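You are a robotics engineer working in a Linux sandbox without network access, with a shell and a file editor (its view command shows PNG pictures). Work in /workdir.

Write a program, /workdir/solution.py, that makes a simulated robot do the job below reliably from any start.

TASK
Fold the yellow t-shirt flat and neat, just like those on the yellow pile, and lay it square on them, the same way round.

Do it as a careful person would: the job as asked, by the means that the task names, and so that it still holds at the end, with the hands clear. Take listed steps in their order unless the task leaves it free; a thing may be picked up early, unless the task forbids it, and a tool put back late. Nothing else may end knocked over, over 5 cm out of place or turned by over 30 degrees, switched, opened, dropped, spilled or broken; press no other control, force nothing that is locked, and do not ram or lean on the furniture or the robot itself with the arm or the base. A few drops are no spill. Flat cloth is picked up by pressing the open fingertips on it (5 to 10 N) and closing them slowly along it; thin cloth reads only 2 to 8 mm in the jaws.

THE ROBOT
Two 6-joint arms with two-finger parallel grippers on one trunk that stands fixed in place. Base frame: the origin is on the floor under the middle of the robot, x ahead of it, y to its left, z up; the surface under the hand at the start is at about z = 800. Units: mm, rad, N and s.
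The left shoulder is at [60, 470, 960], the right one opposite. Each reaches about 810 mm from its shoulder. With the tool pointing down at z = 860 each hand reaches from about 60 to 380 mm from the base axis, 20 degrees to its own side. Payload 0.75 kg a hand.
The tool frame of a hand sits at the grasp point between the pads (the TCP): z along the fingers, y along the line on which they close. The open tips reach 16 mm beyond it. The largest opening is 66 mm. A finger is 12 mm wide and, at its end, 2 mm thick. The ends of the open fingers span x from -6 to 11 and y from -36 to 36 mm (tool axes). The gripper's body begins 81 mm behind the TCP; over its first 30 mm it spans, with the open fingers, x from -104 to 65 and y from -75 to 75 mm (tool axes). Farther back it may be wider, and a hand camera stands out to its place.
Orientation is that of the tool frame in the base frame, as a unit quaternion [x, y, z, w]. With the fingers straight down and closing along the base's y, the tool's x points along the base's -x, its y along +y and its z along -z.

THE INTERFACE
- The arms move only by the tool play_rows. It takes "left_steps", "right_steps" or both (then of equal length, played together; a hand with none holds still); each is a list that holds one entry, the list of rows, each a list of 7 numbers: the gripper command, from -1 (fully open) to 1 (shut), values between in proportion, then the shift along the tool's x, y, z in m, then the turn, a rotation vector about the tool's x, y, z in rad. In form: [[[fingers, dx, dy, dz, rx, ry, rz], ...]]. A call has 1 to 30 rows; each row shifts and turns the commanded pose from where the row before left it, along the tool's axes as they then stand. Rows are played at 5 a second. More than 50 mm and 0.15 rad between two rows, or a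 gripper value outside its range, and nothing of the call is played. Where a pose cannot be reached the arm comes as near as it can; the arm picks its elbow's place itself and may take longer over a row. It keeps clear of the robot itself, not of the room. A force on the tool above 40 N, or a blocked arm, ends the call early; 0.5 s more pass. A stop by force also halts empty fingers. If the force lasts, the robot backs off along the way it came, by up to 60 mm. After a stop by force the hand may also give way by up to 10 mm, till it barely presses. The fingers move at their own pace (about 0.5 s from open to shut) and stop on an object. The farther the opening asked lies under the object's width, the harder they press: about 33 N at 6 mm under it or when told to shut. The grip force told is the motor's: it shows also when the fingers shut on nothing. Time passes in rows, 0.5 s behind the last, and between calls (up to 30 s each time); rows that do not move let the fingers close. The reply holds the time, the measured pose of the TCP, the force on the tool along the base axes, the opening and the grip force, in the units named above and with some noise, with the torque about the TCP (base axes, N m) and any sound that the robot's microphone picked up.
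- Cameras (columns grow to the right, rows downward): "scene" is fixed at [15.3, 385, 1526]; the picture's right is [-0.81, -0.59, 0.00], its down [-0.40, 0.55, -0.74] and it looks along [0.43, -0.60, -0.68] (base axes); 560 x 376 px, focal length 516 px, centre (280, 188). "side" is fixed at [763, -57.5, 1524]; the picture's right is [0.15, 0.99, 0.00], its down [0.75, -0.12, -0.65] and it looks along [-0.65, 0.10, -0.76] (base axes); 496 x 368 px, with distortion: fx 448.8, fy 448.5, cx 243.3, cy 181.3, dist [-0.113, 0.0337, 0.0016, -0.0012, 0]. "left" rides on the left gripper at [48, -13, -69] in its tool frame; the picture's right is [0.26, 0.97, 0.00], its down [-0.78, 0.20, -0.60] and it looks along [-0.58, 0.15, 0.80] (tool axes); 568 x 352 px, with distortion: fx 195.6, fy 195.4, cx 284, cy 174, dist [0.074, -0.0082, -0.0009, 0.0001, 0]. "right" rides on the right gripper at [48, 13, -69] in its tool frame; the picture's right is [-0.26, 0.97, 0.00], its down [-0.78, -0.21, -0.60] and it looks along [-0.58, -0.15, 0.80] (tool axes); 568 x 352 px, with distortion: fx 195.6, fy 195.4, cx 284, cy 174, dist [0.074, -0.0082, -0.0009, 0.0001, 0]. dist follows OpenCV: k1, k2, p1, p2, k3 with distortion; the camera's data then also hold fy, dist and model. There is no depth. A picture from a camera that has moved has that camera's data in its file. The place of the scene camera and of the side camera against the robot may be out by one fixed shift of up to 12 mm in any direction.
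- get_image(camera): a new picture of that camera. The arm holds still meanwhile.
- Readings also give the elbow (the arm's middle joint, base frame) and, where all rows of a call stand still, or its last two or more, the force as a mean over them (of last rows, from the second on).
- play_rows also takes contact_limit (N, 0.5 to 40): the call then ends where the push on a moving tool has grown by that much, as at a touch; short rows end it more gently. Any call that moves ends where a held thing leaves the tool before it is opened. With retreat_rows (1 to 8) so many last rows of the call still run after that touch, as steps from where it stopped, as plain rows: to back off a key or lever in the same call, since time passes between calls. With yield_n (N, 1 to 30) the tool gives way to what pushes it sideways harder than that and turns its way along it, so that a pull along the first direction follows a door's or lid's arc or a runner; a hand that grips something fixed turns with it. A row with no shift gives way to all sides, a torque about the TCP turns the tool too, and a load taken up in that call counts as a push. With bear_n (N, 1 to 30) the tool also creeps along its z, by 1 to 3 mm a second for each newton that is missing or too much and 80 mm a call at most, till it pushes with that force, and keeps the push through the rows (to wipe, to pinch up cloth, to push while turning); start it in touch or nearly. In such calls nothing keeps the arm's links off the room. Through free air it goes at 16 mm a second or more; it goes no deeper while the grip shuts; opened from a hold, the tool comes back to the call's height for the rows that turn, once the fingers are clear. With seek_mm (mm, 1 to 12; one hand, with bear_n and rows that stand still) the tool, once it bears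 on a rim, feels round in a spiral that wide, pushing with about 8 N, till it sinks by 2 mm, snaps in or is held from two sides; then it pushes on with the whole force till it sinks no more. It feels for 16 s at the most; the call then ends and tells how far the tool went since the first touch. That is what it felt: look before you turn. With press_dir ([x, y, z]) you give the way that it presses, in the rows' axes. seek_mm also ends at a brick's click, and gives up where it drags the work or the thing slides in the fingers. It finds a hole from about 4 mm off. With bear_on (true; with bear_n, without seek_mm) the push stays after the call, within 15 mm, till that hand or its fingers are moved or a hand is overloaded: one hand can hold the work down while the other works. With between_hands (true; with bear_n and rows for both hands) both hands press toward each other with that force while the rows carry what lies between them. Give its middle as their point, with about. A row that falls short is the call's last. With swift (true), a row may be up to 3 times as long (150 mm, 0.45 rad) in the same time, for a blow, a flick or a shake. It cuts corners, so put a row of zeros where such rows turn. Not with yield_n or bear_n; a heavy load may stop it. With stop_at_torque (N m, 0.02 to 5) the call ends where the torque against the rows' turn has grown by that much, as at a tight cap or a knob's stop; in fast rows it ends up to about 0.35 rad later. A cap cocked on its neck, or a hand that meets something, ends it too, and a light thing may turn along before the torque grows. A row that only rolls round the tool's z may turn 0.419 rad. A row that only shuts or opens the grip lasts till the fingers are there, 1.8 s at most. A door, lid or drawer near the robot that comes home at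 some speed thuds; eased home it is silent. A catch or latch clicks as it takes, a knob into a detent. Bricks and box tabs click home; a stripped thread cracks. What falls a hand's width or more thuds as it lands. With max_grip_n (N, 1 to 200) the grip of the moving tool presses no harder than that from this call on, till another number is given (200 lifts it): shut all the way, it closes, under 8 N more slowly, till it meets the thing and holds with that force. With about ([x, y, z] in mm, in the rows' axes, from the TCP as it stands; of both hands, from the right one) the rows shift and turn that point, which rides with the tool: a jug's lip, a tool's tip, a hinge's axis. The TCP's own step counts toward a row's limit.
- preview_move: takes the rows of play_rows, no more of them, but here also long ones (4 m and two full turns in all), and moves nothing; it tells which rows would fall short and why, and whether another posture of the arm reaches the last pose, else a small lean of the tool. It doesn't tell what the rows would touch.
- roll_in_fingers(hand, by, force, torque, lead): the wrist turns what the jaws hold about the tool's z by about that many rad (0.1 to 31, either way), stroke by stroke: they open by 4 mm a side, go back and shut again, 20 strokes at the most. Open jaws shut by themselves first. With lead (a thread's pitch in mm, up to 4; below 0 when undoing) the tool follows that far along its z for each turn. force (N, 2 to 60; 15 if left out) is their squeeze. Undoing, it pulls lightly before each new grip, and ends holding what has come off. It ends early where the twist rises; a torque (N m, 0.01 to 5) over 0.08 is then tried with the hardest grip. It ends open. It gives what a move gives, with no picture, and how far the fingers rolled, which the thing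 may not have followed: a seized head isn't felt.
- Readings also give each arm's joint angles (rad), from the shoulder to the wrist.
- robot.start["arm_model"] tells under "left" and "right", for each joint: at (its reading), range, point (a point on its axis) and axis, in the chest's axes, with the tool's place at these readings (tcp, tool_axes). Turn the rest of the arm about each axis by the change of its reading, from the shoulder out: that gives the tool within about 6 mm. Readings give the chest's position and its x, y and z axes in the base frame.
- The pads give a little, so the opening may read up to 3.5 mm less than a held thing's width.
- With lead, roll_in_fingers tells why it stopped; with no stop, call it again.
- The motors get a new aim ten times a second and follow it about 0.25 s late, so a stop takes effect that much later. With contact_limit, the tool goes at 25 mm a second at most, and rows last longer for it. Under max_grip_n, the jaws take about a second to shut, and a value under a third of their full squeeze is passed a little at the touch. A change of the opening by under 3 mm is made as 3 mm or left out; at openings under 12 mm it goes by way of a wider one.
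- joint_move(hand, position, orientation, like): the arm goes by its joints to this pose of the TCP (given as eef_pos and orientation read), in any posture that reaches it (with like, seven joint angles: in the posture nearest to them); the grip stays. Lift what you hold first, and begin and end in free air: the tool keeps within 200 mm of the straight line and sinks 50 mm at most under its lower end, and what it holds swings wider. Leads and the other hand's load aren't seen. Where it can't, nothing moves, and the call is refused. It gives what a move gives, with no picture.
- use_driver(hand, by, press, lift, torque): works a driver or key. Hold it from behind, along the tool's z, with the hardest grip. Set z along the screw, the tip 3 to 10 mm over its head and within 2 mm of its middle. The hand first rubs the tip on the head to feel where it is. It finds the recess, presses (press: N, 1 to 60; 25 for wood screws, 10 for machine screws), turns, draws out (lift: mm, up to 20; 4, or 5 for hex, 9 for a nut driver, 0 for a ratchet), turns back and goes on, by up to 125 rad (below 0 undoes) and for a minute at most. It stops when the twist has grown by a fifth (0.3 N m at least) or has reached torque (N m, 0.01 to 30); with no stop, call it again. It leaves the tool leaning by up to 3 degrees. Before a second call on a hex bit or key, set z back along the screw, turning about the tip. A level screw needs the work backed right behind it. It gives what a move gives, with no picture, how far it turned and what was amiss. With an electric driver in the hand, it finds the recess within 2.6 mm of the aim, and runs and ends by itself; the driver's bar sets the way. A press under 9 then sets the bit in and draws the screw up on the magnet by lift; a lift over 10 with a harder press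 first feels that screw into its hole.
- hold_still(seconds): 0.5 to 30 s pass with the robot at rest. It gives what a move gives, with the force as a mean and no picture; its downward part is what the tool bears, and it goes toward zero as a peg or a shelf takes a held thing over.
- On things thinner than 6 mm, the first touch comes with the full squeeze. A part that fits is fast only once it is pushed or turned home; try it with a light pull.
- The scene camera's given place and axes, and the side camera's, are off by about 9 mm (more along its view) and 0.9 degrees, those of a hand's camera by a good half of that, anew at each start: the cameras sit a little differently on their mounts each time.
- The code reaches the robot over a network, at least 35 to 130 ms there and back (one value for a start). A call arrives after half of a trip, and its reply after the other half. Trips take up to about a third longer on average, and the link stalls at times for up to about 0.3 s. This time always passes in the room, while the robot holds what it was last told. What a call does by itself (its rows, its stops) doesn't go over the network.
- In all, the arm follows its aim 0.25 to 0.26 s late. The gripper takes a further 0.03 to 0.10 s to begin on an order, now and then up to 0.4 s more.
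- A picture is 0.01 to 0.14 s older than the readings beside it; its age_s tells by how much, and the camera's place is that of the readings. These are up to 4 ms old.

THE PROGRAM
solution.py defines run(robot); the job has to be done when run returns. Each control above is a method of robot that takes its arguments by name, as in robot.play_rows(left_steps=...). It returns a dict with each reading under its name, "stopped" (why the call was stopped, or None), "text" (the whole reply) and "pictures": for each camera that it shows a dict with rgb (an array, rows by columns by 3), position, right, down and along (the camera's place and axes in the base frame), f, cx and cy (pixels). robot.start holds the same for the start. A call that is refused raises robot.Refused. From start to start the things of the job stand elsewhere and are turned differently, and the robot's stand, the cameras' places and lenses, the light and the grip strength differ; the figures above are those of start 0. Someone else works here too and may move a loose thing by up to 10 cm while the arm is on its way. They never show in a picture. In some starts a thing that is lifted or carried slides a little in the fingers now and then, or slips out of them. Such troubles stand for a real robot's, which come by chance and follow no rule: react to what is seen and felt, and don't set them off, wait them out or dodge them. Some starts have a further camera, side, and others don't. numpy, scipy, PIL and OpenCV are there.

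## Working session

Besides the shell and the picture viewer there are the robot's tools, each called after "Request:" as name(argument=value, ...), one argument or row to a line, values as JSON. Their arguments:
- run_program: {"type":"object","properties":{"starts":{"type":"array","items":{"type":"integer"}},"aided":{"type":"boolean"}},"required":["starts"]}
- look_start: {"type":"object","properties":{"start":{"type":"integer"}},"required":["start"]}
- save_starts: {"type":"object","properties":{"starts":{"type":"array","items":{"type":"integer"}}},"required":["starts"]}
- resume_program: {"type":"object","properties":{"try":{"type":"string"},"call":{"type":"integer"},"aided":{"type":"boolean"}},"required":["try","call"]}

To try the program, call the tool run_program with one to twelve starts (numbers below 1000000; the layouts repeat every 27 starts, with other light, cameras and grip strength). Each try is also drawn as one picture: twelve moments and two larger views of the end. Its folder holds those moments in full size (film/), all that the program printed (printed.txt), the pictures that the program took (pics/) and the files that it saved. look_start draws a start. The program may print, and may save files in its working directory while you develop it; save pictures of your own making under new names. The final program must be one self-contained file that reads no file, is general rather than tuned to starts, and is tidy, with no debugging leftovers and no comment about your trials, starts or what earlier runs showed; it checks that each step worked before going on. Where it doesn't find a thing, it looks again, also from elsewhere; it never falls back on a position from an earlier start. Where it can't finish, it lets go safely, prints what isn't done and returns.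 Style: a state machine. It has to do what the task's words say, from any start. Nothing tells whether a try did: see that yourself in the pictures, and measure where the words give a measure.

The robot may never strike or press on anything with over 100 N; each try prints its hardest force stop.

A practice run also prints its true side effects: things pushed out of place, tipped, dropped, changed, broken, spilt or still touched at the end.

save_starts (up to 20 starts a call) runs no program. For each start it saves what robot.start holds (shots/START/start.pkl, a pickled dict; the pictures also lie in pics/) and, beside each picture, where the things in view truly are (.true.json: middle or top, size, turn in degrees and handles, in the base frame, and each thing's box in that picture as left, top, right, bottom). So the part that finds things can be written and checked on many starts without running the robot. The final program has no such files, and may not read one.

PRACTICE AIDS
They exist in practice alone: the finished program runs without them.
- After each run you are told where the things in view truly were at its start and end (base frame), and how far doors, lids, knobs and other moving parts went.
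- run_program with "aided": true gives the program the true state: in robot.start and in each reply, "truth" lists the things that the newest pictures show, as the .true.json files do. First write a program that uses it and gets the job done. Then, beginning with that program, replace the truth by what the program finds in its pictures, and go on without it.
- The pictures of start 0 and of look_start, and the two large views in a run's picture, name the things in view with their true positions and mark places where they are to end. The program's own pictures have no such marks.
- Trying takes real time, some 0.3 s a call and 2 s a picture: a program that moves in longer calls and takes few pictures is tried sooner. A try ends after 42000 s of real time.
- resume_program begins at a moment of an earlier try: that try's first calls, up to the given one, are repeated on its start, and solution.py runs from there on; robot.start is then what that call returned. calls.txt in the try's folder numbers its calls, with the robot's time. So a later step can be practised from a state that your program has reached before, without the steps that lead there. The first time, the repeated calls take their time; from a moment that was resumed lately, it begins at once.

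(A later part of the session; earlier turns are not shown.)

View /workdir/view/a.png

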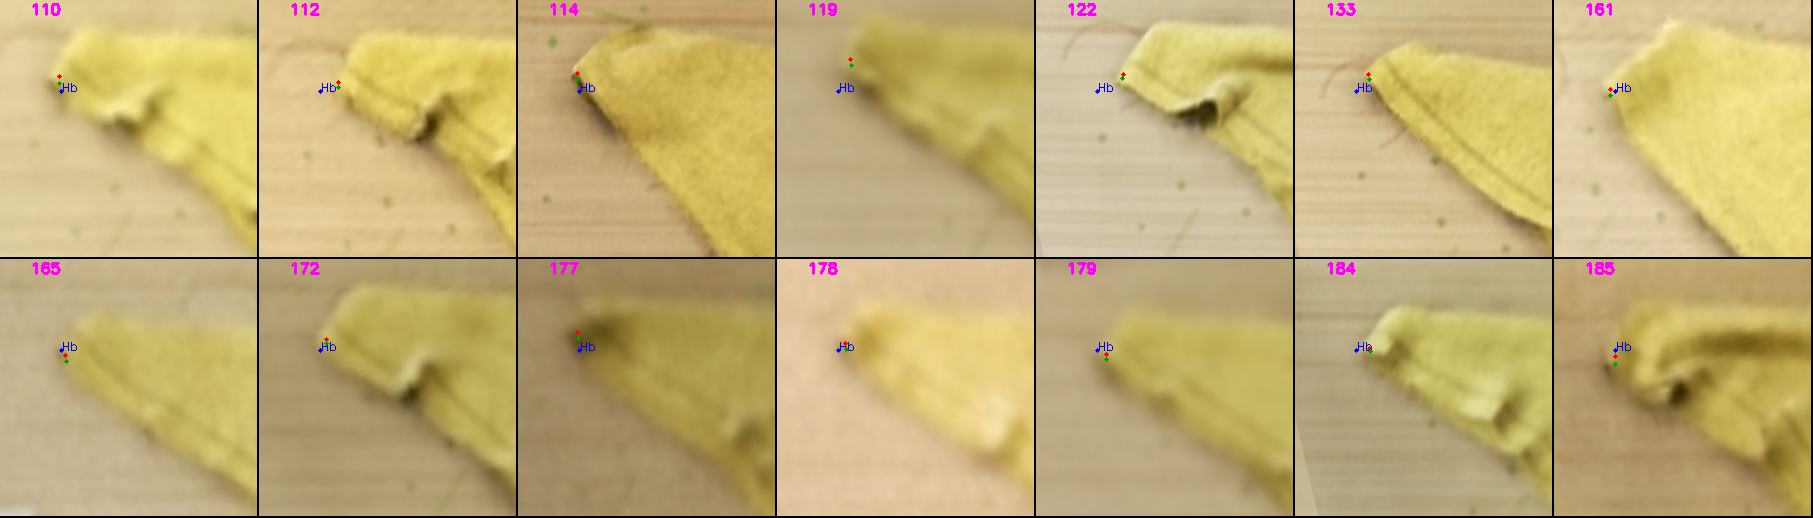

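View /workdir/view/b.png

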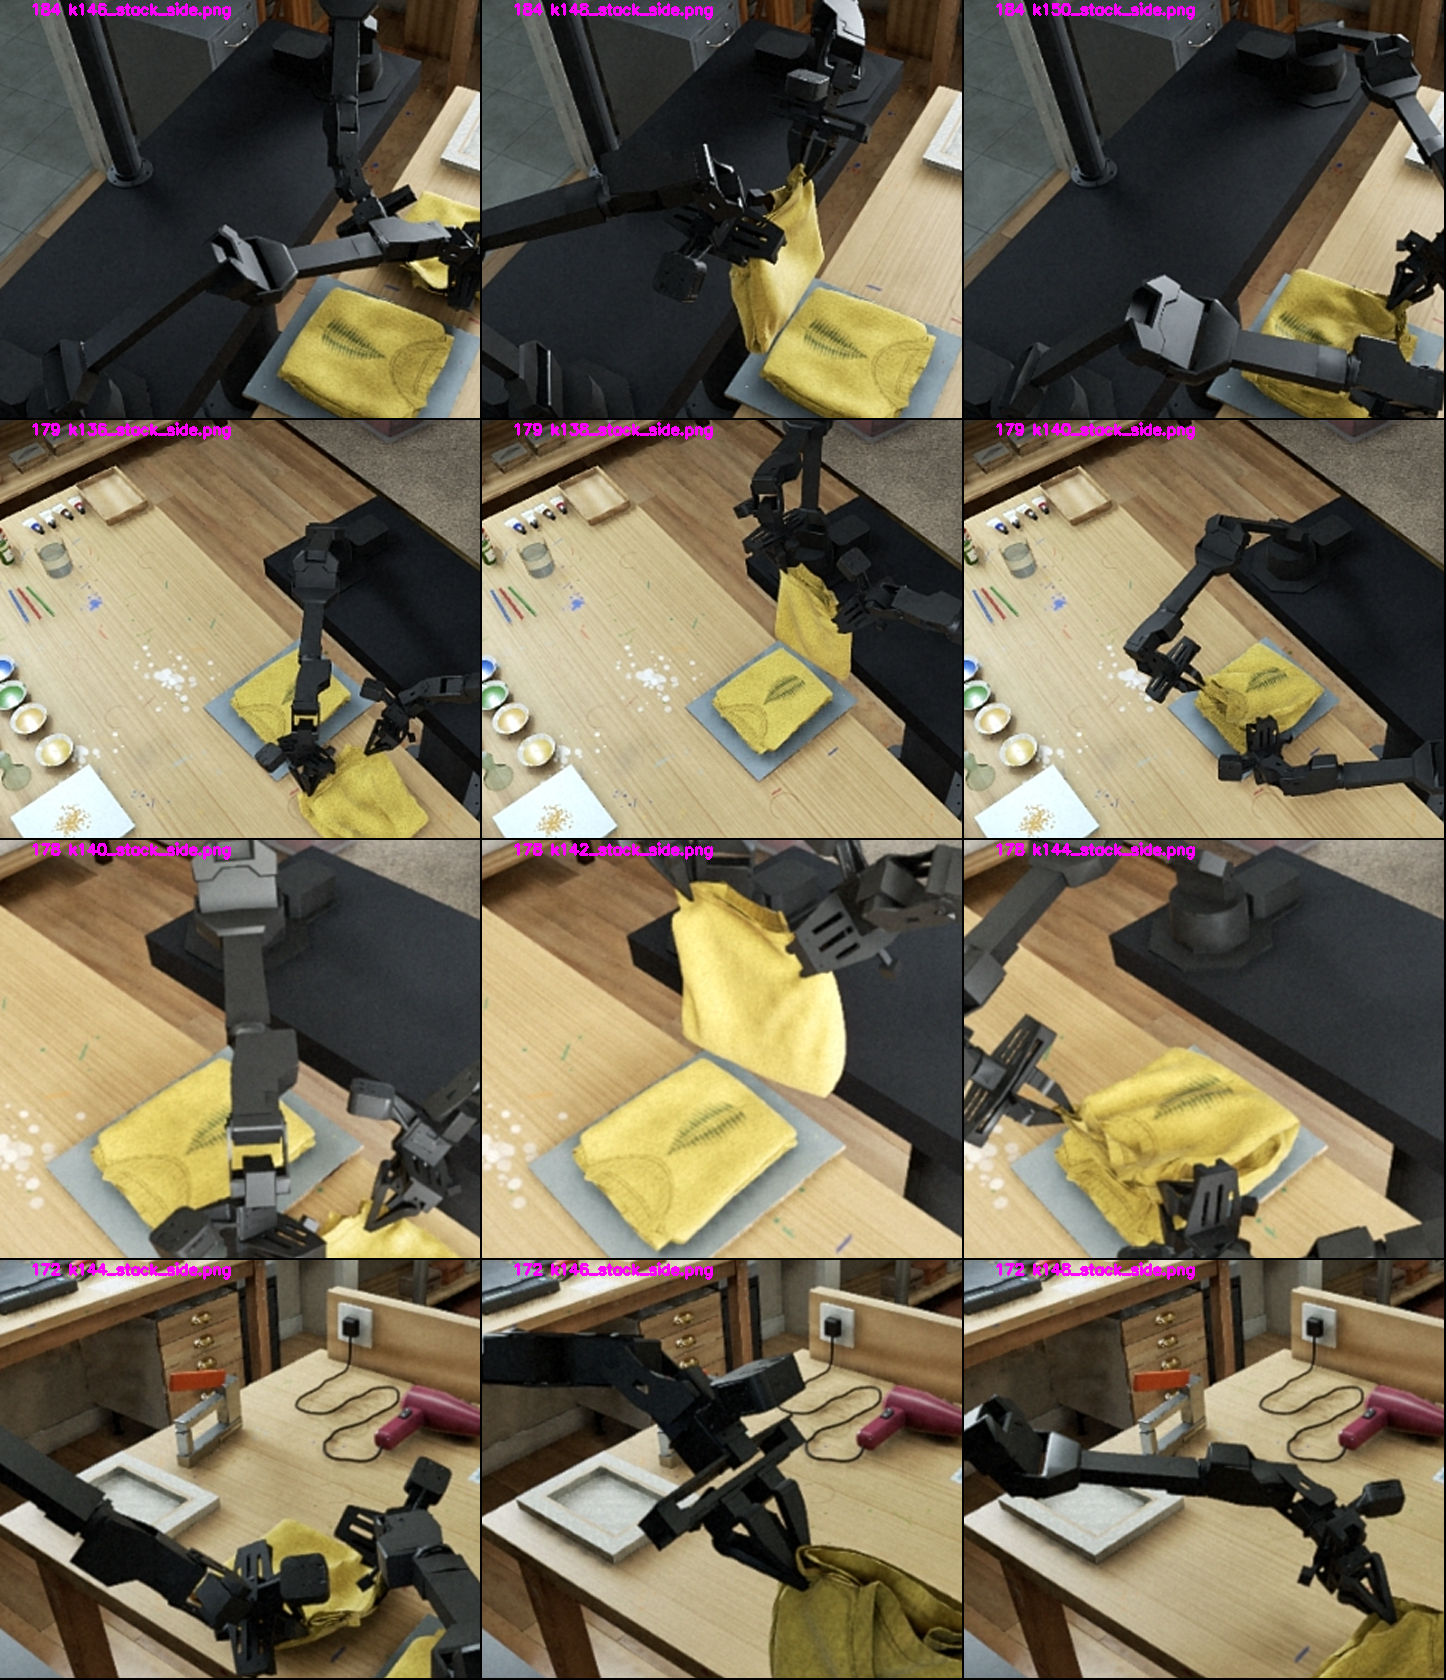

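```bash
cd /workdir; wc -l src/*.py; cat src/e_job.py
```

```text
  127 src/a_geom.py
  139 src/b_view.py
  296 src/c_sight.py
  497 src/d_arms.py
  631 src/e_job.py
 1690 total


# ---------------------------------------------------------------- the job

FOLDED_WIDTH, FOLDED_LENGTH = 215.0, 244.0
FLAP = (BODY_WIDTH - FOLDED_WIDTH) / 2
PILE_TOP = TABLE + 50
HEAP_AREA = 70000.0
ALL_LAYERS = 4.1
TIME_LIMIT, MOST_TROUBLES = 850.0, 16

# Where the hands hold a side, in its own axes.
CORNER_HOLD, CUFF_HOLD = np.array([20.0, -26.0]), CUFF_TOP - (7.0, 29.0)
# Trailing a shirt that hangs by one end: how far the hand is to its own side, how high, and how it leans.
TRAIL = ((0, 575, 80), (90, 520, 65), (230, 400, 40), (360, 275, 15))
# Laying a shirt that hangs by one side; first the hem's hand, then the cuff's.
# Lifting it and lowering it before the bench: how far the hands are beyond the bench's edge, and how high.
HOIST = (((130, 290), (150, 300)), ((40, 500), (40, 525)))
LOWER = (((-45, 480), (-45, 515)), ((-45, 150), (-45, 205)))
# Drawing it over the edge, then dropping that side or folding it in: how far the hands are beyond the fold, and how high.
DRAW = (((-280, 135), (-270, 200)), ((-50, 140), (25, 215)))
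DROP = (((0, 75), (45, 140)), ((18, 32), (55, 90)))
TUCK = (((-2, 70), (38, 128)), ((3, 42), (5, 112)), ((-15, 36), (-55, 85)), ((-35, 26), (-102, 30)))
# Laying the folded shirt: the hands' distance from its fold and their height, as shares of its length, and how far it is over.
LAY = ((0.02, 0.97, 0.55), (0.28, 0.8, 0.66), (0.58, 0.55, 0.8), (0.82, 0.33, 0.93), (0.97, 0.18, 1.0))


def farthest_left(x):
    """How far to the left the right hand can hold cloth up."""
    return SHOULDER['right'][1] + np.sqrt(765.0 ** 2 - (x - SHOULDER['right'][0]) ** 2)


def skew_of(along):
    """How far a shirt is turned from lying across the bench with its collar to the right."""
    return wrap(heading(along) + 90)


def tip_grasp(patch, tip):
    way = patch.pointing(tip)
    return Grasp(tip - way * 32, way)


class Job:
    """The state machine: each state is a method that returns the next one's name, or raises Trouble."""

    def __init__(self, robot):
        self.arms = Arms(robot)
        self.edge = None
        self.shirt = self.box = self.side = self.end = self.grasps = None
        self.board = self.home = self.pile = None
        self.holder, self.holds_end, self.hang = 'right', True, 1.0
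        self.face_up = self.tucked = self.fetched = self.stacked = False
        self.lays = self.crossings = self.troubles = 0
        self.failed, self.missed = None, []

    def run(self):
        state = 'calibrate'
        while state != 'done':
            state = self.step(state)

    def step(self, state):
        if state != 'give_up' and not self.stacked and self.arms.reading['time_s'] > TIME_LIMIT:
            return 'give_up'
        try:
            return getattr(self, state)()
        except Trouble as trouble:
            print(f'{state}: {trouble}')
            self.arms.forget_queue()
            self.failed, self.troubles = state, self.troubles + 1
            return 'recover' if self.troubles < MOST_TROUBLES else 'give_up'

    # ------------------------------------------------------------ looking

    def survey(self, thorough=False, height=TABLE + 4):
        """Looks at the work area, from a second place too where the shirt's outline is hidden."""
        views = []
        for stand in (mirrored(self.edge - 10, 135, 1165, 0, 3), mirrored(self.edge + 110, 200, 1115, -90, 5)):
            views += self.arms.views(stand)
            patches = self.shirt_patches(views)
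            if patches and patches[0].hidden < 0.01 and not thorough:
                break
        return self.find_shirt(views, height)

    def circle(self, hand, place, z, count=3):
        """Views of a place from up to three sides."""
        side = SIDE[hand]
        stands = ((-110.0, 0.0, 0.0), (10.0, 75.0, -90.0), (10.0, -35.0, 80.0))[:count]
        return [self.arms.views({hand: placed(hand, min(place[0] + dx, 560.0), place[1] + side * dy, z, side * yaw)})[0]
                for dx, dy, yaw in stands]

    def shirt_patches(self, views, height=TABLE + 4):
        """The cloth on the bench, leaving out the pile and what it hides."""
        pile = Box(self.board.point(0.0, -60.0), self.board.along, BOARD_LENGTH + 80, BOARD_WIDTH + 90)
        return Sight(views, Grid(self.edge - 40, self.edge + 540, -520, 460, 2.0), height).patches(outside=pile)

    def find_shirt(self, views, height=TABLE + 4):
        patches = self.shirt_patches(views, height)
        if not patches:
            raise Trouble('the shirt is not in view')
        self.shirt = patches[0]
        return self.shirt

    def locate_board(self, near):
        """Finds the board from above a place; where it does not show there, from more sides and farther up."""
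        self.arms.to({'left': placed('left', self.edge + 20, 440, 1100)}, FAST)
        for height, count in ((1150.0, 1), (1170.0, 3), (1260.0, 3)):
            board, match = find_board(self.circle('right', near, height, count), self.grid_round(near))
            if match > 0.35:
                self.board = board
                return
        raise Trouble('the board with the pile is not in view')

    def grid_round(self, place):
        return Grid(self.edge - 140, 850, place[1] - 330, place[1] + 330, 2.0)

    def find_pile(self, top=PILE_TOP - 6):
        """The outline of what lies on the board."""
        self.arms.to({'left': placed('left', self.edge + 20, 440, 1100)}, FAST)
        near = self.board.centre
        patches = Sight(self.circle('right', near, 1150.0), self.grid_round(near), top).patches()
        if not patches:
            raise Trouble('the pile is not in view')
        return min(patches, key=lambda patch: np.linalg.norm(patch.centre - near))

    # ------------------------------------------------------------ spreading the shirt

    def calibrate(self):
        """Looks over the bench from many sides: this tells the arms' offsets, the bench's edge, the pile and the shirt."""
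        stands = [(310, 135, 1165, 0, 10), (420, 200, 1090, -90, 0), (420, 200, 1190, -165, 30),
                  (460, 160, 1000, -30, 0), (400, 240, 1060, 50, 0), (380, 560, 1090, 0, 0)]
        aside = 25 * (self.troubles % 3)
        views = [view for x, y, z, *turned in stands for view in self.arms.views(mirrored(x, y + aside, z + aside, *turned))]
        self.arms.calibration = Calibration()
        if self.arms.calibration.solve(views) < 300:
            raise Trouble('the pictures of the bench do not agree')
        self.board, match = find_board(views, Grid(250, 850, -900, -250, 2.0))
        if match < 0.35:
            raise Trouble('the pile is not in view')
        self.edge = find_edge(views[:8])
        self.find_shirt(views)
        return 'pick_up'

    def handle(self):
        """Which hand picks the crumpled shirt up, and where: by an end if one is known, else by the flap that sticks out most."""
        shirt = self.shirt
        flaps = [(end, way) for end, way, _ in shirt.flaps()] + [(shirt.tip(way), way) for way in (-LEFT, -AHEAD, LEFT)]
        if self.end is not None:
            flaps.sort(key=lambda flap: np.linalg.norm(flap[0] - self.end) > 70)
        for end, way in flaps:
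            grasp = Grasp(end - way * 40, way, span=60.0)
            fresh = all(np.linalg.norm(end - missed) > 40 for missed in self.missed)
            for hand in ('right', 'left'):
                if fresh and grasp.spot[0] > self.edge + 10 and pinch_options(hand, grasp):
                    self.missed.append(end)
                    self.holds_end |= self.end is not None and np.linalg.norm(end - self.end) <= 70
                    return hand, grasp
        self.missed = []
        raise Trouble('no part of the shirt is within reach')

    def pick_up(self):
        """Pinches the shirt with one hand; a heap gets a look from near by first."""
        arms = self.arms
        if self.shirt.area < HEAP_AREA:
            looker = 'right' if self.shirt.centre[1] < 60 else 'left'
            arms.to(self.aside(OTHER[looker]), FAST)
            self.find_shirt(self.circle(looker, self.shirt.centre, 1070.0))
        self.holder, grasp = self.handle()
        arms.to(self.aside(OTHER[self.holder]), FAST)
        pinch(arms, {self.holder: grasp}, hover=60.0)
        arms.shift([self.holder], rise=150.0, speed=FAST)
        self.turn_flap(grasp)
        self.missed, self.end, self.hang = [], None, 1.0
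        return 'trail'

    def aside(self, hand):
        return {hand: placed(hand, self.edge + 60, SIDE[hand] * 330, 1100)}

    def turn_flap(self, grasp):
        """Raises the holding hand over the middle of the bench, turned so that the end it holds points ahead and outward."""
        hand, x = self.holder, self.edge + 150
        yaw = comfortable(hand, (x, SIDE[hand] * 120), self.arms.goal[hand].yaw + SIDE[hand] * 40 - heading(grasp.way))
        self.arms.to({hand: placed(hand, x, SIDE[hand] * 60, 1180, yaw, 30, SHUT)}, FAST)

    def trail(self):
        """Lets the shirt hang from one hand and trails its lowest tip out on the bench."""
        arms, hand, x = self.arms, self.holder, self.edge + 150
        yaw = comfortable(hand, (x, SIDE[hand] * 120), arms.goal[hand].yaw)
        poses = [{hand: placed(hand, x, SIDE[hand] * (aside * self.hang - 30), TABLE + height * self.hang, yaw, lean * self.hang, SHUT)}
                 for aside, height, lean in TRAIL]
        arms.to(self.aside(OTHER[hand]), FAST).to(poses[0], FAST).wait(2).play()
        check_hold(arms, [hand])
        for pose in poses[1:]:
            arms.to(pose, STEADY + 80)
        self.lays = self.crossings = 0
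        return 'take_tail'

    def take_tail(self):
        """Pinches the trailing tip, which is one of the shirt's ends, with the other hand."""
        arms, holder, hand = self.arms, self.holder, OTHER[self.holder]
        views = self.circle(hand, (self.edge + 150, SIDE[hand] * 40), 1060.0, 2)
        check_hold(arms, [holder])
        tail = self.find_shirt(views)
        tip = tail.tip(LEFT * SIDE[hand])
        grasp = tip_grasp(tail, tip)
        if self.hang > 0.6 and (SIDE[hand] * tip[1] < -130 or not pinch_options(hand, grasp)):
            self.hang *= 0.72
            return 'trail'
        pinch(arms, {hand: grasp})
        check_hold(arms, HANDS)
        arms.shift([hand], rise=60.0)
        if self.holds_end:
            self.holds_end = False
            return 'spread'
        arms.to({holder: arms.goal[holder].at((self.edge + 150, SIDE[holder] * 240), 1060.0)}).wait()
        arms.shift([holder], grip=OPEN).wait(2).shift([holder], LEFT * SIDE[holder] * 80, 60.0)
        self.holder, self.holds_end, self.hang = hand, True, 1.0
        self.turn_flap(grasp)
        return 'trail'

    def spread(self):
        """Draws the shirt taut between the hands and lays it away from the robot, easing off so that it does not snap back."""
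        arms = self.arms
        board = max(self.board.point(ahead, BOARD_WIDTH / 2)[1] for ahead in (0.0, BOARD_LENGTH / 2))
        middle = np.clip(board + 325, -25.0, 0.0)

        def hold(ahead, height, half, slant=0.0):
            return {hand: placed(hand, self.edge + ahead + SIDE[hand] * slant, middle + SIDE[hand] * half, TABLE + height, 0, 10, SHUT)
                    for hand in HANDS}

        arms.to(hold(130, 310, 205), FAST)
        for half in np.arange(232.0, 290.0, 14.0):
            arms.to(hold(90, 390, half), FAST).wait(2).play()
            check_hold(arms, HANDS)
            pull = (arms.force('right')[1] - arms.force('left')[1]) / 2
            if pull > 6.5:
                break
        half -= 4 * np.clip(pull - 4.0, 0.0, 6.0)
        nearer = 0.3 * max(self.edge - 270, 0.0)
        for ahead, height, slack in ((-35, 365, 0), (90, 255, 0), (245, 160, 4), (355, 32, 16)):
            arms.to(hold(ahead - nearer, height, half - slack, 18.0), STEADY + 60)
        let_go(arms, {hand: LEFT * SIDE[hand] for hand in HANDS}).play()
        return 'assess'

    def within_grasp(self, grasps):
        return all(grasp.spot[0] > self.edge + 8 and pinch_options(hand, grasp) for hand, grasp in grasps.items())

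    def sides_seen(self):
        """The sides that show in the outline: whole ones, those beside the hem, and those of which only a near sleeve shows."""
        shirt = self.shirt
        whole = [side for side in find_sides(shirt, SIDE_LINE, ARMPIT) if side.misfit < 8]
        hem = find_sides(shirt, HEM_LINE, (180.0, 0.0))[0]
        sleeves = [side for side in find_sides(shirt, SLEEVE_LINE, COLLAR_END, SHOULDER_SLANT)
                   if side.misfit < 8 and np.ptp(shirt.outline[:, 1]) > 420 and side.place(CUFF_TOP)[0] < shirt.centre[0] - 80
                   and abs(wrap(heading(side.along) + (140 if side.is_right else -140))) < 20]
        return whole, [hem, hem.opposite()] if hem.misfit < 9 else [], sleeves

    def crosswise(self, by_hem, sleeves):
        """Two ends to spread the shirt by, where it lies with its hem near or with its collar to the left."""
        for side in by_hem:
            if side.is_right and 45 < skew_of(side.along) < 135:
                yield {'left': self.side_grasps(side.opposite())['left'], 'right': self.side_grasps(side)['right']}
        for side in sleeves:
            if not side.is_right:
                yield {'left': tip_grasp(self.shirt, self.shirt.tip(direction(60))), 'right': self.side_grasps(side)['right']}

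    def assess(self):
        """Looks how the shirt lies and picks the step that brings it on."""
        shirt = self.survey(thorough=self.tucked)
        tucked, self.tucked = self.tucked, False
        whole, by_hem, sleeves = self.sides_seen()
        self.grasps = next(filter(self.within_grasp, self.crosswise(by_hem, sleeves)), None)
        if self.grasps and self.crossings < 3:
            return 'cross'
        sides = whole + by_hem + sleeves
        handy = [side for side in sides if -100 < skew_of(side.along) < 120 and self.within_grasp(self.side_grasps(side))]
        if handy:
            self.side = handy[0]
            self.face_up = shirt.print_near(self.side.place(PRINT), 55)[1] > 0.034
            LOG('   side', len(whole), len(by_hem), len(sleeves), np.round([self.side.misfit, skew_of(self.side.along), 1000 * shirt.print_near(self.side.place(PRINT), 55)[1]], 1))
            if tucked and not self.face_up and self.lies_smooth():
                return 'fold_near'
            if self.lays < 6 + self.face_up:
                return 'lay_flat'
        self.end = min((side.place(CUFF_TOP) for side in sides), key=lambda cuff: cuff[0] + cuff[1],
                       default=shirt.tip(-AHEAD) if shirt.area > HEAP_AREA else None)
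        return 'pick_up'

    def cross(self):
        """Takes the shirt by two ends that lie across from each other: hanging so, it shakes its collar out."""
        self.crossings += 1
        pinch(self.arms, self.grasps)
< truncated lines 299-374 >
...fold.local(self.side.origin)[1] - FLAP + 2, FOLDED_WIDTH - 15, FOLDED_WIDTH + 3),
                  'right': np.clip(2 * self.neck_inset(fold)[0], FOLDED_WIDTH, FOLDED_WIDTH + 5)}
        spots = {hand: fold.local(spot) for hand, spot in pinch(arms, self.side_grasps(self.side)).items()}
        far = 540 + 0.6 * max(self.edge - 270, 0.0)
        hem = farthest_left(far - 186) - 106
        drawn = {hand: Pose(far + spots[hand][1], hem + spots['left'][0] - spots[hand][0], TABLE + 25 + 20 * (hand == 'right'),
                            arms.goal[hand].yaw - skew_of(fold.along), grip=SHUT) for hand in HANDS}
        arms.shift(HANDS, rise=32.0)
        arms.to(drawn, STEADY - 60).wait().play()
        check_hold(arms, HANDS)
        flap = {hand: -spots[hand][1] - widths[hand] for hand in HANDS}
        line = {hand: arms.actual(hand).x + flap[hand] for hand in HANDS}
        for share, height, lean in ((-0.5, 0.6, 0), (0.1, 0.75, -10), (0.65, 0.48, -25), (1.0, 0.0, -30)):
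            arms.to({hand: drawn[hand]._replace(x=line[hand] + share * flap[hand], z=TABLE + 27 + height * flap[hand], lean_x=lean,
                                                yaw=folded_over(drawn[hand], AHEAD) if share > 0 else drawn[hand].yaw)
                     for hand in HANDS}, STEADY, 2)
        arms.wait().play()
        check_hold(arms, HANDS)
        release_flap(arms, AHEAD).play()
        return 'check_strip'

    def is_square(self, length, slack, height):
        """Whether the shirt lies across the bench and fills a rectangle of this length and of the pile's width."""
        box = self.box = self.survey(True, height).box(-LEFT)
        LOG('   square', box.centre, np.round([skew_of(box.along), box.length, box.width, 100 * self.shirt.area / box.length / box.width], 1))
        return (abs(box.length - length) < slack and abs(box.width - FOLDED_WIDTH - 5) < 24
                and self.shirt.area > 0.85 * box.length * box.width and abs(skew_of(box.along)) < 20)

    def check_strip(self):
        return 'fold_half' if self.is_square(BODY_LENGTH, 30, TABLE + 7) else 'assess'

    def corner(self, way, across, inset):
        """The point of an end of the strip or pack that lies so far inside one of its sides."""
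        side = self.shirt.end(across, self.box.centre + way * (self.box.length / 2 - 40))
        return self.shirt.end(way, side - across * inset)

    def fold_half(self):
        """Lifts the hem by its corners, which draws the strip to the left, and lays it on the shoulders."""
        arms, way, far = self.arms, -self.box.along, left_of(self.box.along)
        spots = pinch(arms, {'left': Grasp(self.corner(way, far, 22.0) - way * 18, way, 0, 45.0, (0, 0), (6.0, 12.0), 6.0),
                             'right': Grasp(self.corner(way, -far, 28.0) - way * 19, way, 0, 45.0, (20, 40), meet=6.0)})
        middle, line = (spots['left'] + spots['right']) / 2, spots['left'] - spots['right']
        xs = {hand: middle[0] + SIDE[hand] * (np.linalg.norm(line) + 3) / 2 for hand in HANDS}
        held = {hand: arms.goal[hand]._replace(yaw=arms.goal[hand].yaw - heading(line)) for hand in HANDS}
        top = farthest_left(xs['right'])
        breadth = sum(self.shoulders(self.shirt, middle[0], across)[1] for across in (AHEAD, -AHEAD))

        def hold(y, height, share, lag=0.0, ahead=0.0):
            poses = {hand: pose.at((xs[hand] + ahead, y), TABLE + height, yaw=pose.yaw + min(share, VARIANT(0.5, 1.0)) * (folded_over(pose, LEFT) - pose.yaw))
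                     for hand, pose in held.items()}
            forward, upward = direction(180 * share)
            return {**poses, 'left': poses['left'].moved(-LEFT * lag * forward, -lag * upward)}

        arms.shift(HANDS, rise=40.0)
        arms.to(hold((middle[1] + top) / 2, 170, 0.3)).to(hold(top, 315, 0.5)).wait().play()
        check_hold(arms, HANDS)
        for back, height, share in ((4, 260, 0.5), (70, 190, 0.6), (130, 135, 0.8)):
            arms.to(hold(top - back, height, share, 16.0), STEADY - 40)
        arms.wait().play()
        check_hold(arms, HANDS)
        collar, side = self.shoulders(self.look_under_hem(middle[0], top - 252), middle[0], AHEAD)
        ahead = side - breadth / 2 + 4
        ahead = np.clip(ahead, -40.0, 40.0) if abs(ahead) < 60 else 0.0
        LOG('   collar', collar, 'expected', top - 252, 'side', side, 'ahead', ahead)
        arms.to(hold(collar + 86, 88, 0.9, 12.0, ahead), SLOW + 40).to(hold(collar + 52, 52, 1.0, 4.0, ahead), SLOW).wait().play()
        check_hold(arms, HANDS)
        release_flap(arms, -LEFT).play()
        return 'check_pack'

    def look_under_hem(self, x, y):
        """The collar's end of the strip, seen past the hem that the hands hold."""
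        patches = Sight([self.arms.view(hand) for hand in HANDS], Grid(x - 160, x + 190, y - 80, y + 100, 2.0), TABLE + 7).patches(1500.0)
        if not patches:
            raise Trouble('the shoulders are not in view')
        return patches[0]

    @staticmethod
    def shoulders(patch, x, across):
        """The y of the collar's tips, and how far from an x the shoulder behind them reaches along a direction."""
        collar = patch.outline[:, 1].min()
        return collar, np.median(patch.profile(across, (x, collar), np.arange(32.0, 60.0, 4.0) * across[0]))

    def check_pack(self):
        if self.is_square(FOLDED_LENGTH + 10, 24, TABLE + 13):
            return 'fetch_pile'
        return 'clear_pile' if self.fetched else 'assess'

    # ------------------------------------------------------------ stacking

    def slide_board(self, goal, slack, leftmost=-60.0):
        """Pushes the board, looking after each push, until it lies at a goal (x, y, heading)."""
        for _ in range(8):
            push = plan_push(self.board, np.array(goal), slack, self.edge, leftmost)
            LOG('   board', self.board.centre, round(heading(self.board.along)), 'goal', np.array(goal), 'push', push and np.array(push[3:]), push and push.board())
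            if push is None:
                return
            push_board(self.arms, push, self.edge)
            self.locate_board(push.board()[:2])
        raise Trouble('the board with the pile does not go to its place')

    def slide_home(self):
        self.slide_board((*self.home.centre, heading(self.home.along)), (28.0, 28.0, 17.0))
        self.fetched = False

    def fetch_pile(self):
        """Slides the board with the pile to where both hands reach it."""
        self.locate_board(self.board.centre)
        if not self.fetched:
            self.home, self.fetched = self.board, True
        collar = self.shirt.outline[:, 1].min()
        y = collar - 40 - BOARD_WIDTH / 2
        x = np.clip(395 + 1.5 * (y + 205), self.edge + 50, max(self.edge + 50, 395))
        self.slide_board((x, y, 0.0), (20.0, 13.0, 10.0), collar - 25)
        self.pile = self.find_pile().box(self.board.along)
        return 'stack'

    def take_corner(self, hand, spot, askew):
        """Pinches a corner of the pack's open end, turned so far toward its side; once lifted, it has to be as thick as all layers."""
        arms, way = self.arms, direction(heading(self.box.along) - SIDE[hand] * askew)
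        spot = pinch(arms, {hand: Grasp(spot, way, 0, 64.0, (0, 20 * (hand == 'right')), (8.0, 21.0), -7.0)})[hand]
        arms.to({hand: arms.goal[hand].at(arms.goal[hand].place, TABLE + 32)}, SLOW).wait().play()
        if arms.opening(hand) < ALL_LAYERS:
            raise Trouble(f'the {hand} hand holds only the upper layers')
        return spot

    def stack(self):
        """Lifts the folded shirt by the corners of its open end and lays it on the pile, face up.

        A pinch pushes the lower layers in a little, so the left hand draws them taut before the right one takes hold.
        """
        arms, pack, pile, far = self.arms, self.box, self.pile, left_of(self.box.along)
        spots = {'left': self.corner(pack.along, -far, 40.0) - pack.along * 46, 'right': self.corner(pack.along, far, 38.0) - pack.along * 43}
        askew = {'left': np.interp(spots['left'][0] - self.edge, (40.0, 63.0), (30.0, 60.0)), 'right': 0.0}
        spots['left'] = self.take_corner('left', spots['left'], askew['left']) - far * askew['left'] / 4.4
        arms.to({'left': arms.goal['left'].at(spots['left'], TABLE + 26).leaning(far * 40 + pack.along * 13)}).play()
        spots['right'] = self.take_corner('right', spots['right'], askew['right'])
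        middle, half = (spots['left'] + spots['right']) / 2, (spots['right'] - spots['left']) @ far / 2 + 2
        hangs = {hand: pack.length / 2 + pack.local(spots[hand])[0] + 8 for hand in HANDS}
        hangs['left'] += (60 - askew['left']) / 3
        fold = pile.point(-FOLDED_LENGTH / 2 - 5, -pack.local(middle)[1] - 3)
        twist = wrap(heading(pile.along) - heading(-pack.along))

        def hold(place, z, turned, flipped, ahead=0.0, height=0.0):
            along, poses = direction(heading(-pack.along) + twist * turned), {}
            for hand in HANDS:
                inward = -SIDE[hand] * left_of(along)
                lean = inward * (12 + 0.6 * askew[hand]) + along * 60 * (0.5 - flipped)
                yaw = heading(along) - 90 + SIDE[hand] * askew[hand] * (2 * flipped - 1)
                poses[hand] = Pose(*(place - inward * half + along * ahead * hangs[hand]), z + height * hangs[hand], yaw, *lean, SHUT)
            return poses

        arms.to(hold(middle - pack.along * 45, TABLE, 0.1, 0.3, height=0.8))
        arms.to(hold(middle - pack.along * 45, PILE_TOP + 50, 0.3, 0.5, height=1.0))
        arms.to(hold(fold, PILE_TOP + 35, 1.0, 0.5, height=1.0), STEADY - 60).wait(2).play()
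        check_hold(arms, HANDS)
        for ahead, height, flipped in LAY:
            arms.to(hold(fold, PILE_TOP, 1.0, flipped, ahead, height), SLOW + 20)
        arms.wait().play()
        check_hold(arms, HANDS)
        away = {hand: -unit(arms.goal[hand].lean) for hand in HANDS}
        arms.to({hand: arms.goal[hand].moved(away[hand] * 8, grip=28.0) for hand in HANDS}).wait()
        arms.to({hand: arms.goal[hand].moved(away[hand] * 50, 16.0) for hand in HANDS}, SLOW)
        arms.to({hand: arms.goal[hand].moved(away[hand] * 15, 70.0) for hand in HANDS}).play()
        return 'inspect'

    def inspect(self):
        """Checks that the shirt shows its print and that nothing of it sticks out over the pile's edges."""
        stack = self.find_pile(PILE_TOP + 10)
        over = self.pile.beyond(stack.outline).max()
        spot, ink = stack.print_near(self.pile.point(-30.0), 70)
        LOG('   inspect', round(over), self.pile.local(spot), round(ink, 3), self.pile, stack.box(self.pile.along))
        self.stacked = over < 30 and ink > 0.025
        return 'put_back' if self.stacked else 'clear_pile'

    def put_back(self):
        """Slides the board to where it stood."""
        self.locate_board(self.board.centre)
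        self.slide_home()
        if not self.stacked:
            return 'assess'
        print('The shirt lies folded on the pile.')
        return 'done'

    # ------------------------------------------------------------ when something went wrong

    def beside_pile(self):
        """Whether the shirt lies on the bench, clear of the board."""
        patches = self.shirt_patches(self.arms.views(mirrored(self.edge - 10, 135, 1165, 0, 3)))
        return bool(patches) and patches[0].area > 25000 and self.board.beyond(patches[0].outline).min() > 5

    def clear_pile(self):
        """Takes the shirt off the pile and the board, so that it can be folded anew."""
        stack = self.find_pile(PILE_TOP)
        if self.beside_pile():
            return 'put_back'
        beyond = self.board.beyond(stack.outline)
        end = stack.outline[np.argmax(beyond)]
        grasp = tip_grasp(stack, end)
        if beyond.max() < 80 or end[0] < self.edge or not pinch_options('right', grasp):
            grasp = Grasp(stack.centre, LEFT, span=OPEN, meet=OPEN / 2, floor=PILE_TOP + 8)
        self.arms.to({'left': placed('left', self.edge + 20, 440, 1100)}, FAST)
        pinch(self.arms, {'right': grasp})
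        self.arms.shift(['right'], rise=120.0).play()
        self.set_down(self.free_hands())
        return 'put_back'

    def free_hands(self):
        """Opens the hands and takes them aside, but for one that holds the shirt up; returns that one."""
        arms = self.arms
        raised = [hand for hand in HANDS if arms.goal[hand].grip == SHUT and arms.opening(hand) >= HELD
                  and arms.actual(hand).z > TABLE + 70]
        carrier = raised[-1] if raised else None
        empty = [hand for hand in HANDS if hand != carrier]
        arms.to({hand: arms.goal[hand].moved(rise=6.0, grip=max(arms.goal[hand].grip, 45.0)) for hand in empty}).wait(2)
        arms.to({hand: arms.goal[hand].moved(rise=max(1010 - arms.goal[hand].z, 0.0)) for hand in empty})
        arms.to({hand: placed(hand, 330, SIDE[hand] * 420, 1130) for hand in empty}, FAST)
        if carrier:
            arms.to({carrier: arms.goal[carrier].moved(rise=max(1250 - arms.goal[carrier].z, 0.0))}, FAST)
        arms.play()
        return carrier

    def set_down(self, carrier):
        """Lays the shirt that a hand holds up in the work area and lets it go."""
        if carrier:
            x, y = 0.7 * self.edge + 245, 90.0 if self.fetched else 0.0
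            yaw = comfortable(carrier, (x, y), self.arms.goal[carrier].yaw)
            self.arms.to({carrier: placed(carrier, x, y, 1320, yaw, 70, SHUT)}).wait(2)
            self.arms.to({carrier: placed(carrier, x, y - 20, TABLE + 110, yaw, 30, SHUT)})
            let_go(self.arms, {carrier: -outward(carrier, (x, y))}).play()

    def recover(self):
        """Frees the hands and goes on from what is to be seen."""
        carrier = self.free_hands()
        self.tucked = False
        if carrier and not self.fetched and self.failed not in ('trail', 'take_tail'):
            self.holder, self.holds_end, self.hang = carrier, True, 1.0
            return 'trail'
        self.set_down(carrier)
        if self.shirt is None:
            return 'calibrate'
        if not self.fetched:
            return 'assess'
        self.locate_board(self.board.centre)
        if self.stacked:
            return 'put_back'
        return 'check_pack' if self.beside_pile() else 'clear_pile'

    def give_up(self):
        """Lets go, puts the board back if it can, and tells what is left undone."""
        try:
            self.set_down(self.free_hands())
            if self.fetched:
                self.locate_board(self.board.centre)
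                self.slide_home()
        except Trouble as trouble:
            print(f'give_up: {trouble}')
        if not self.stacked:
            print('Not done: the shirt does not lie folded on the pile.')
        if self.fetched:
            print('Not done: the board with the pile is not back in its place.')
        return 'done'


def run(robot):
    Job(robot).run()
```

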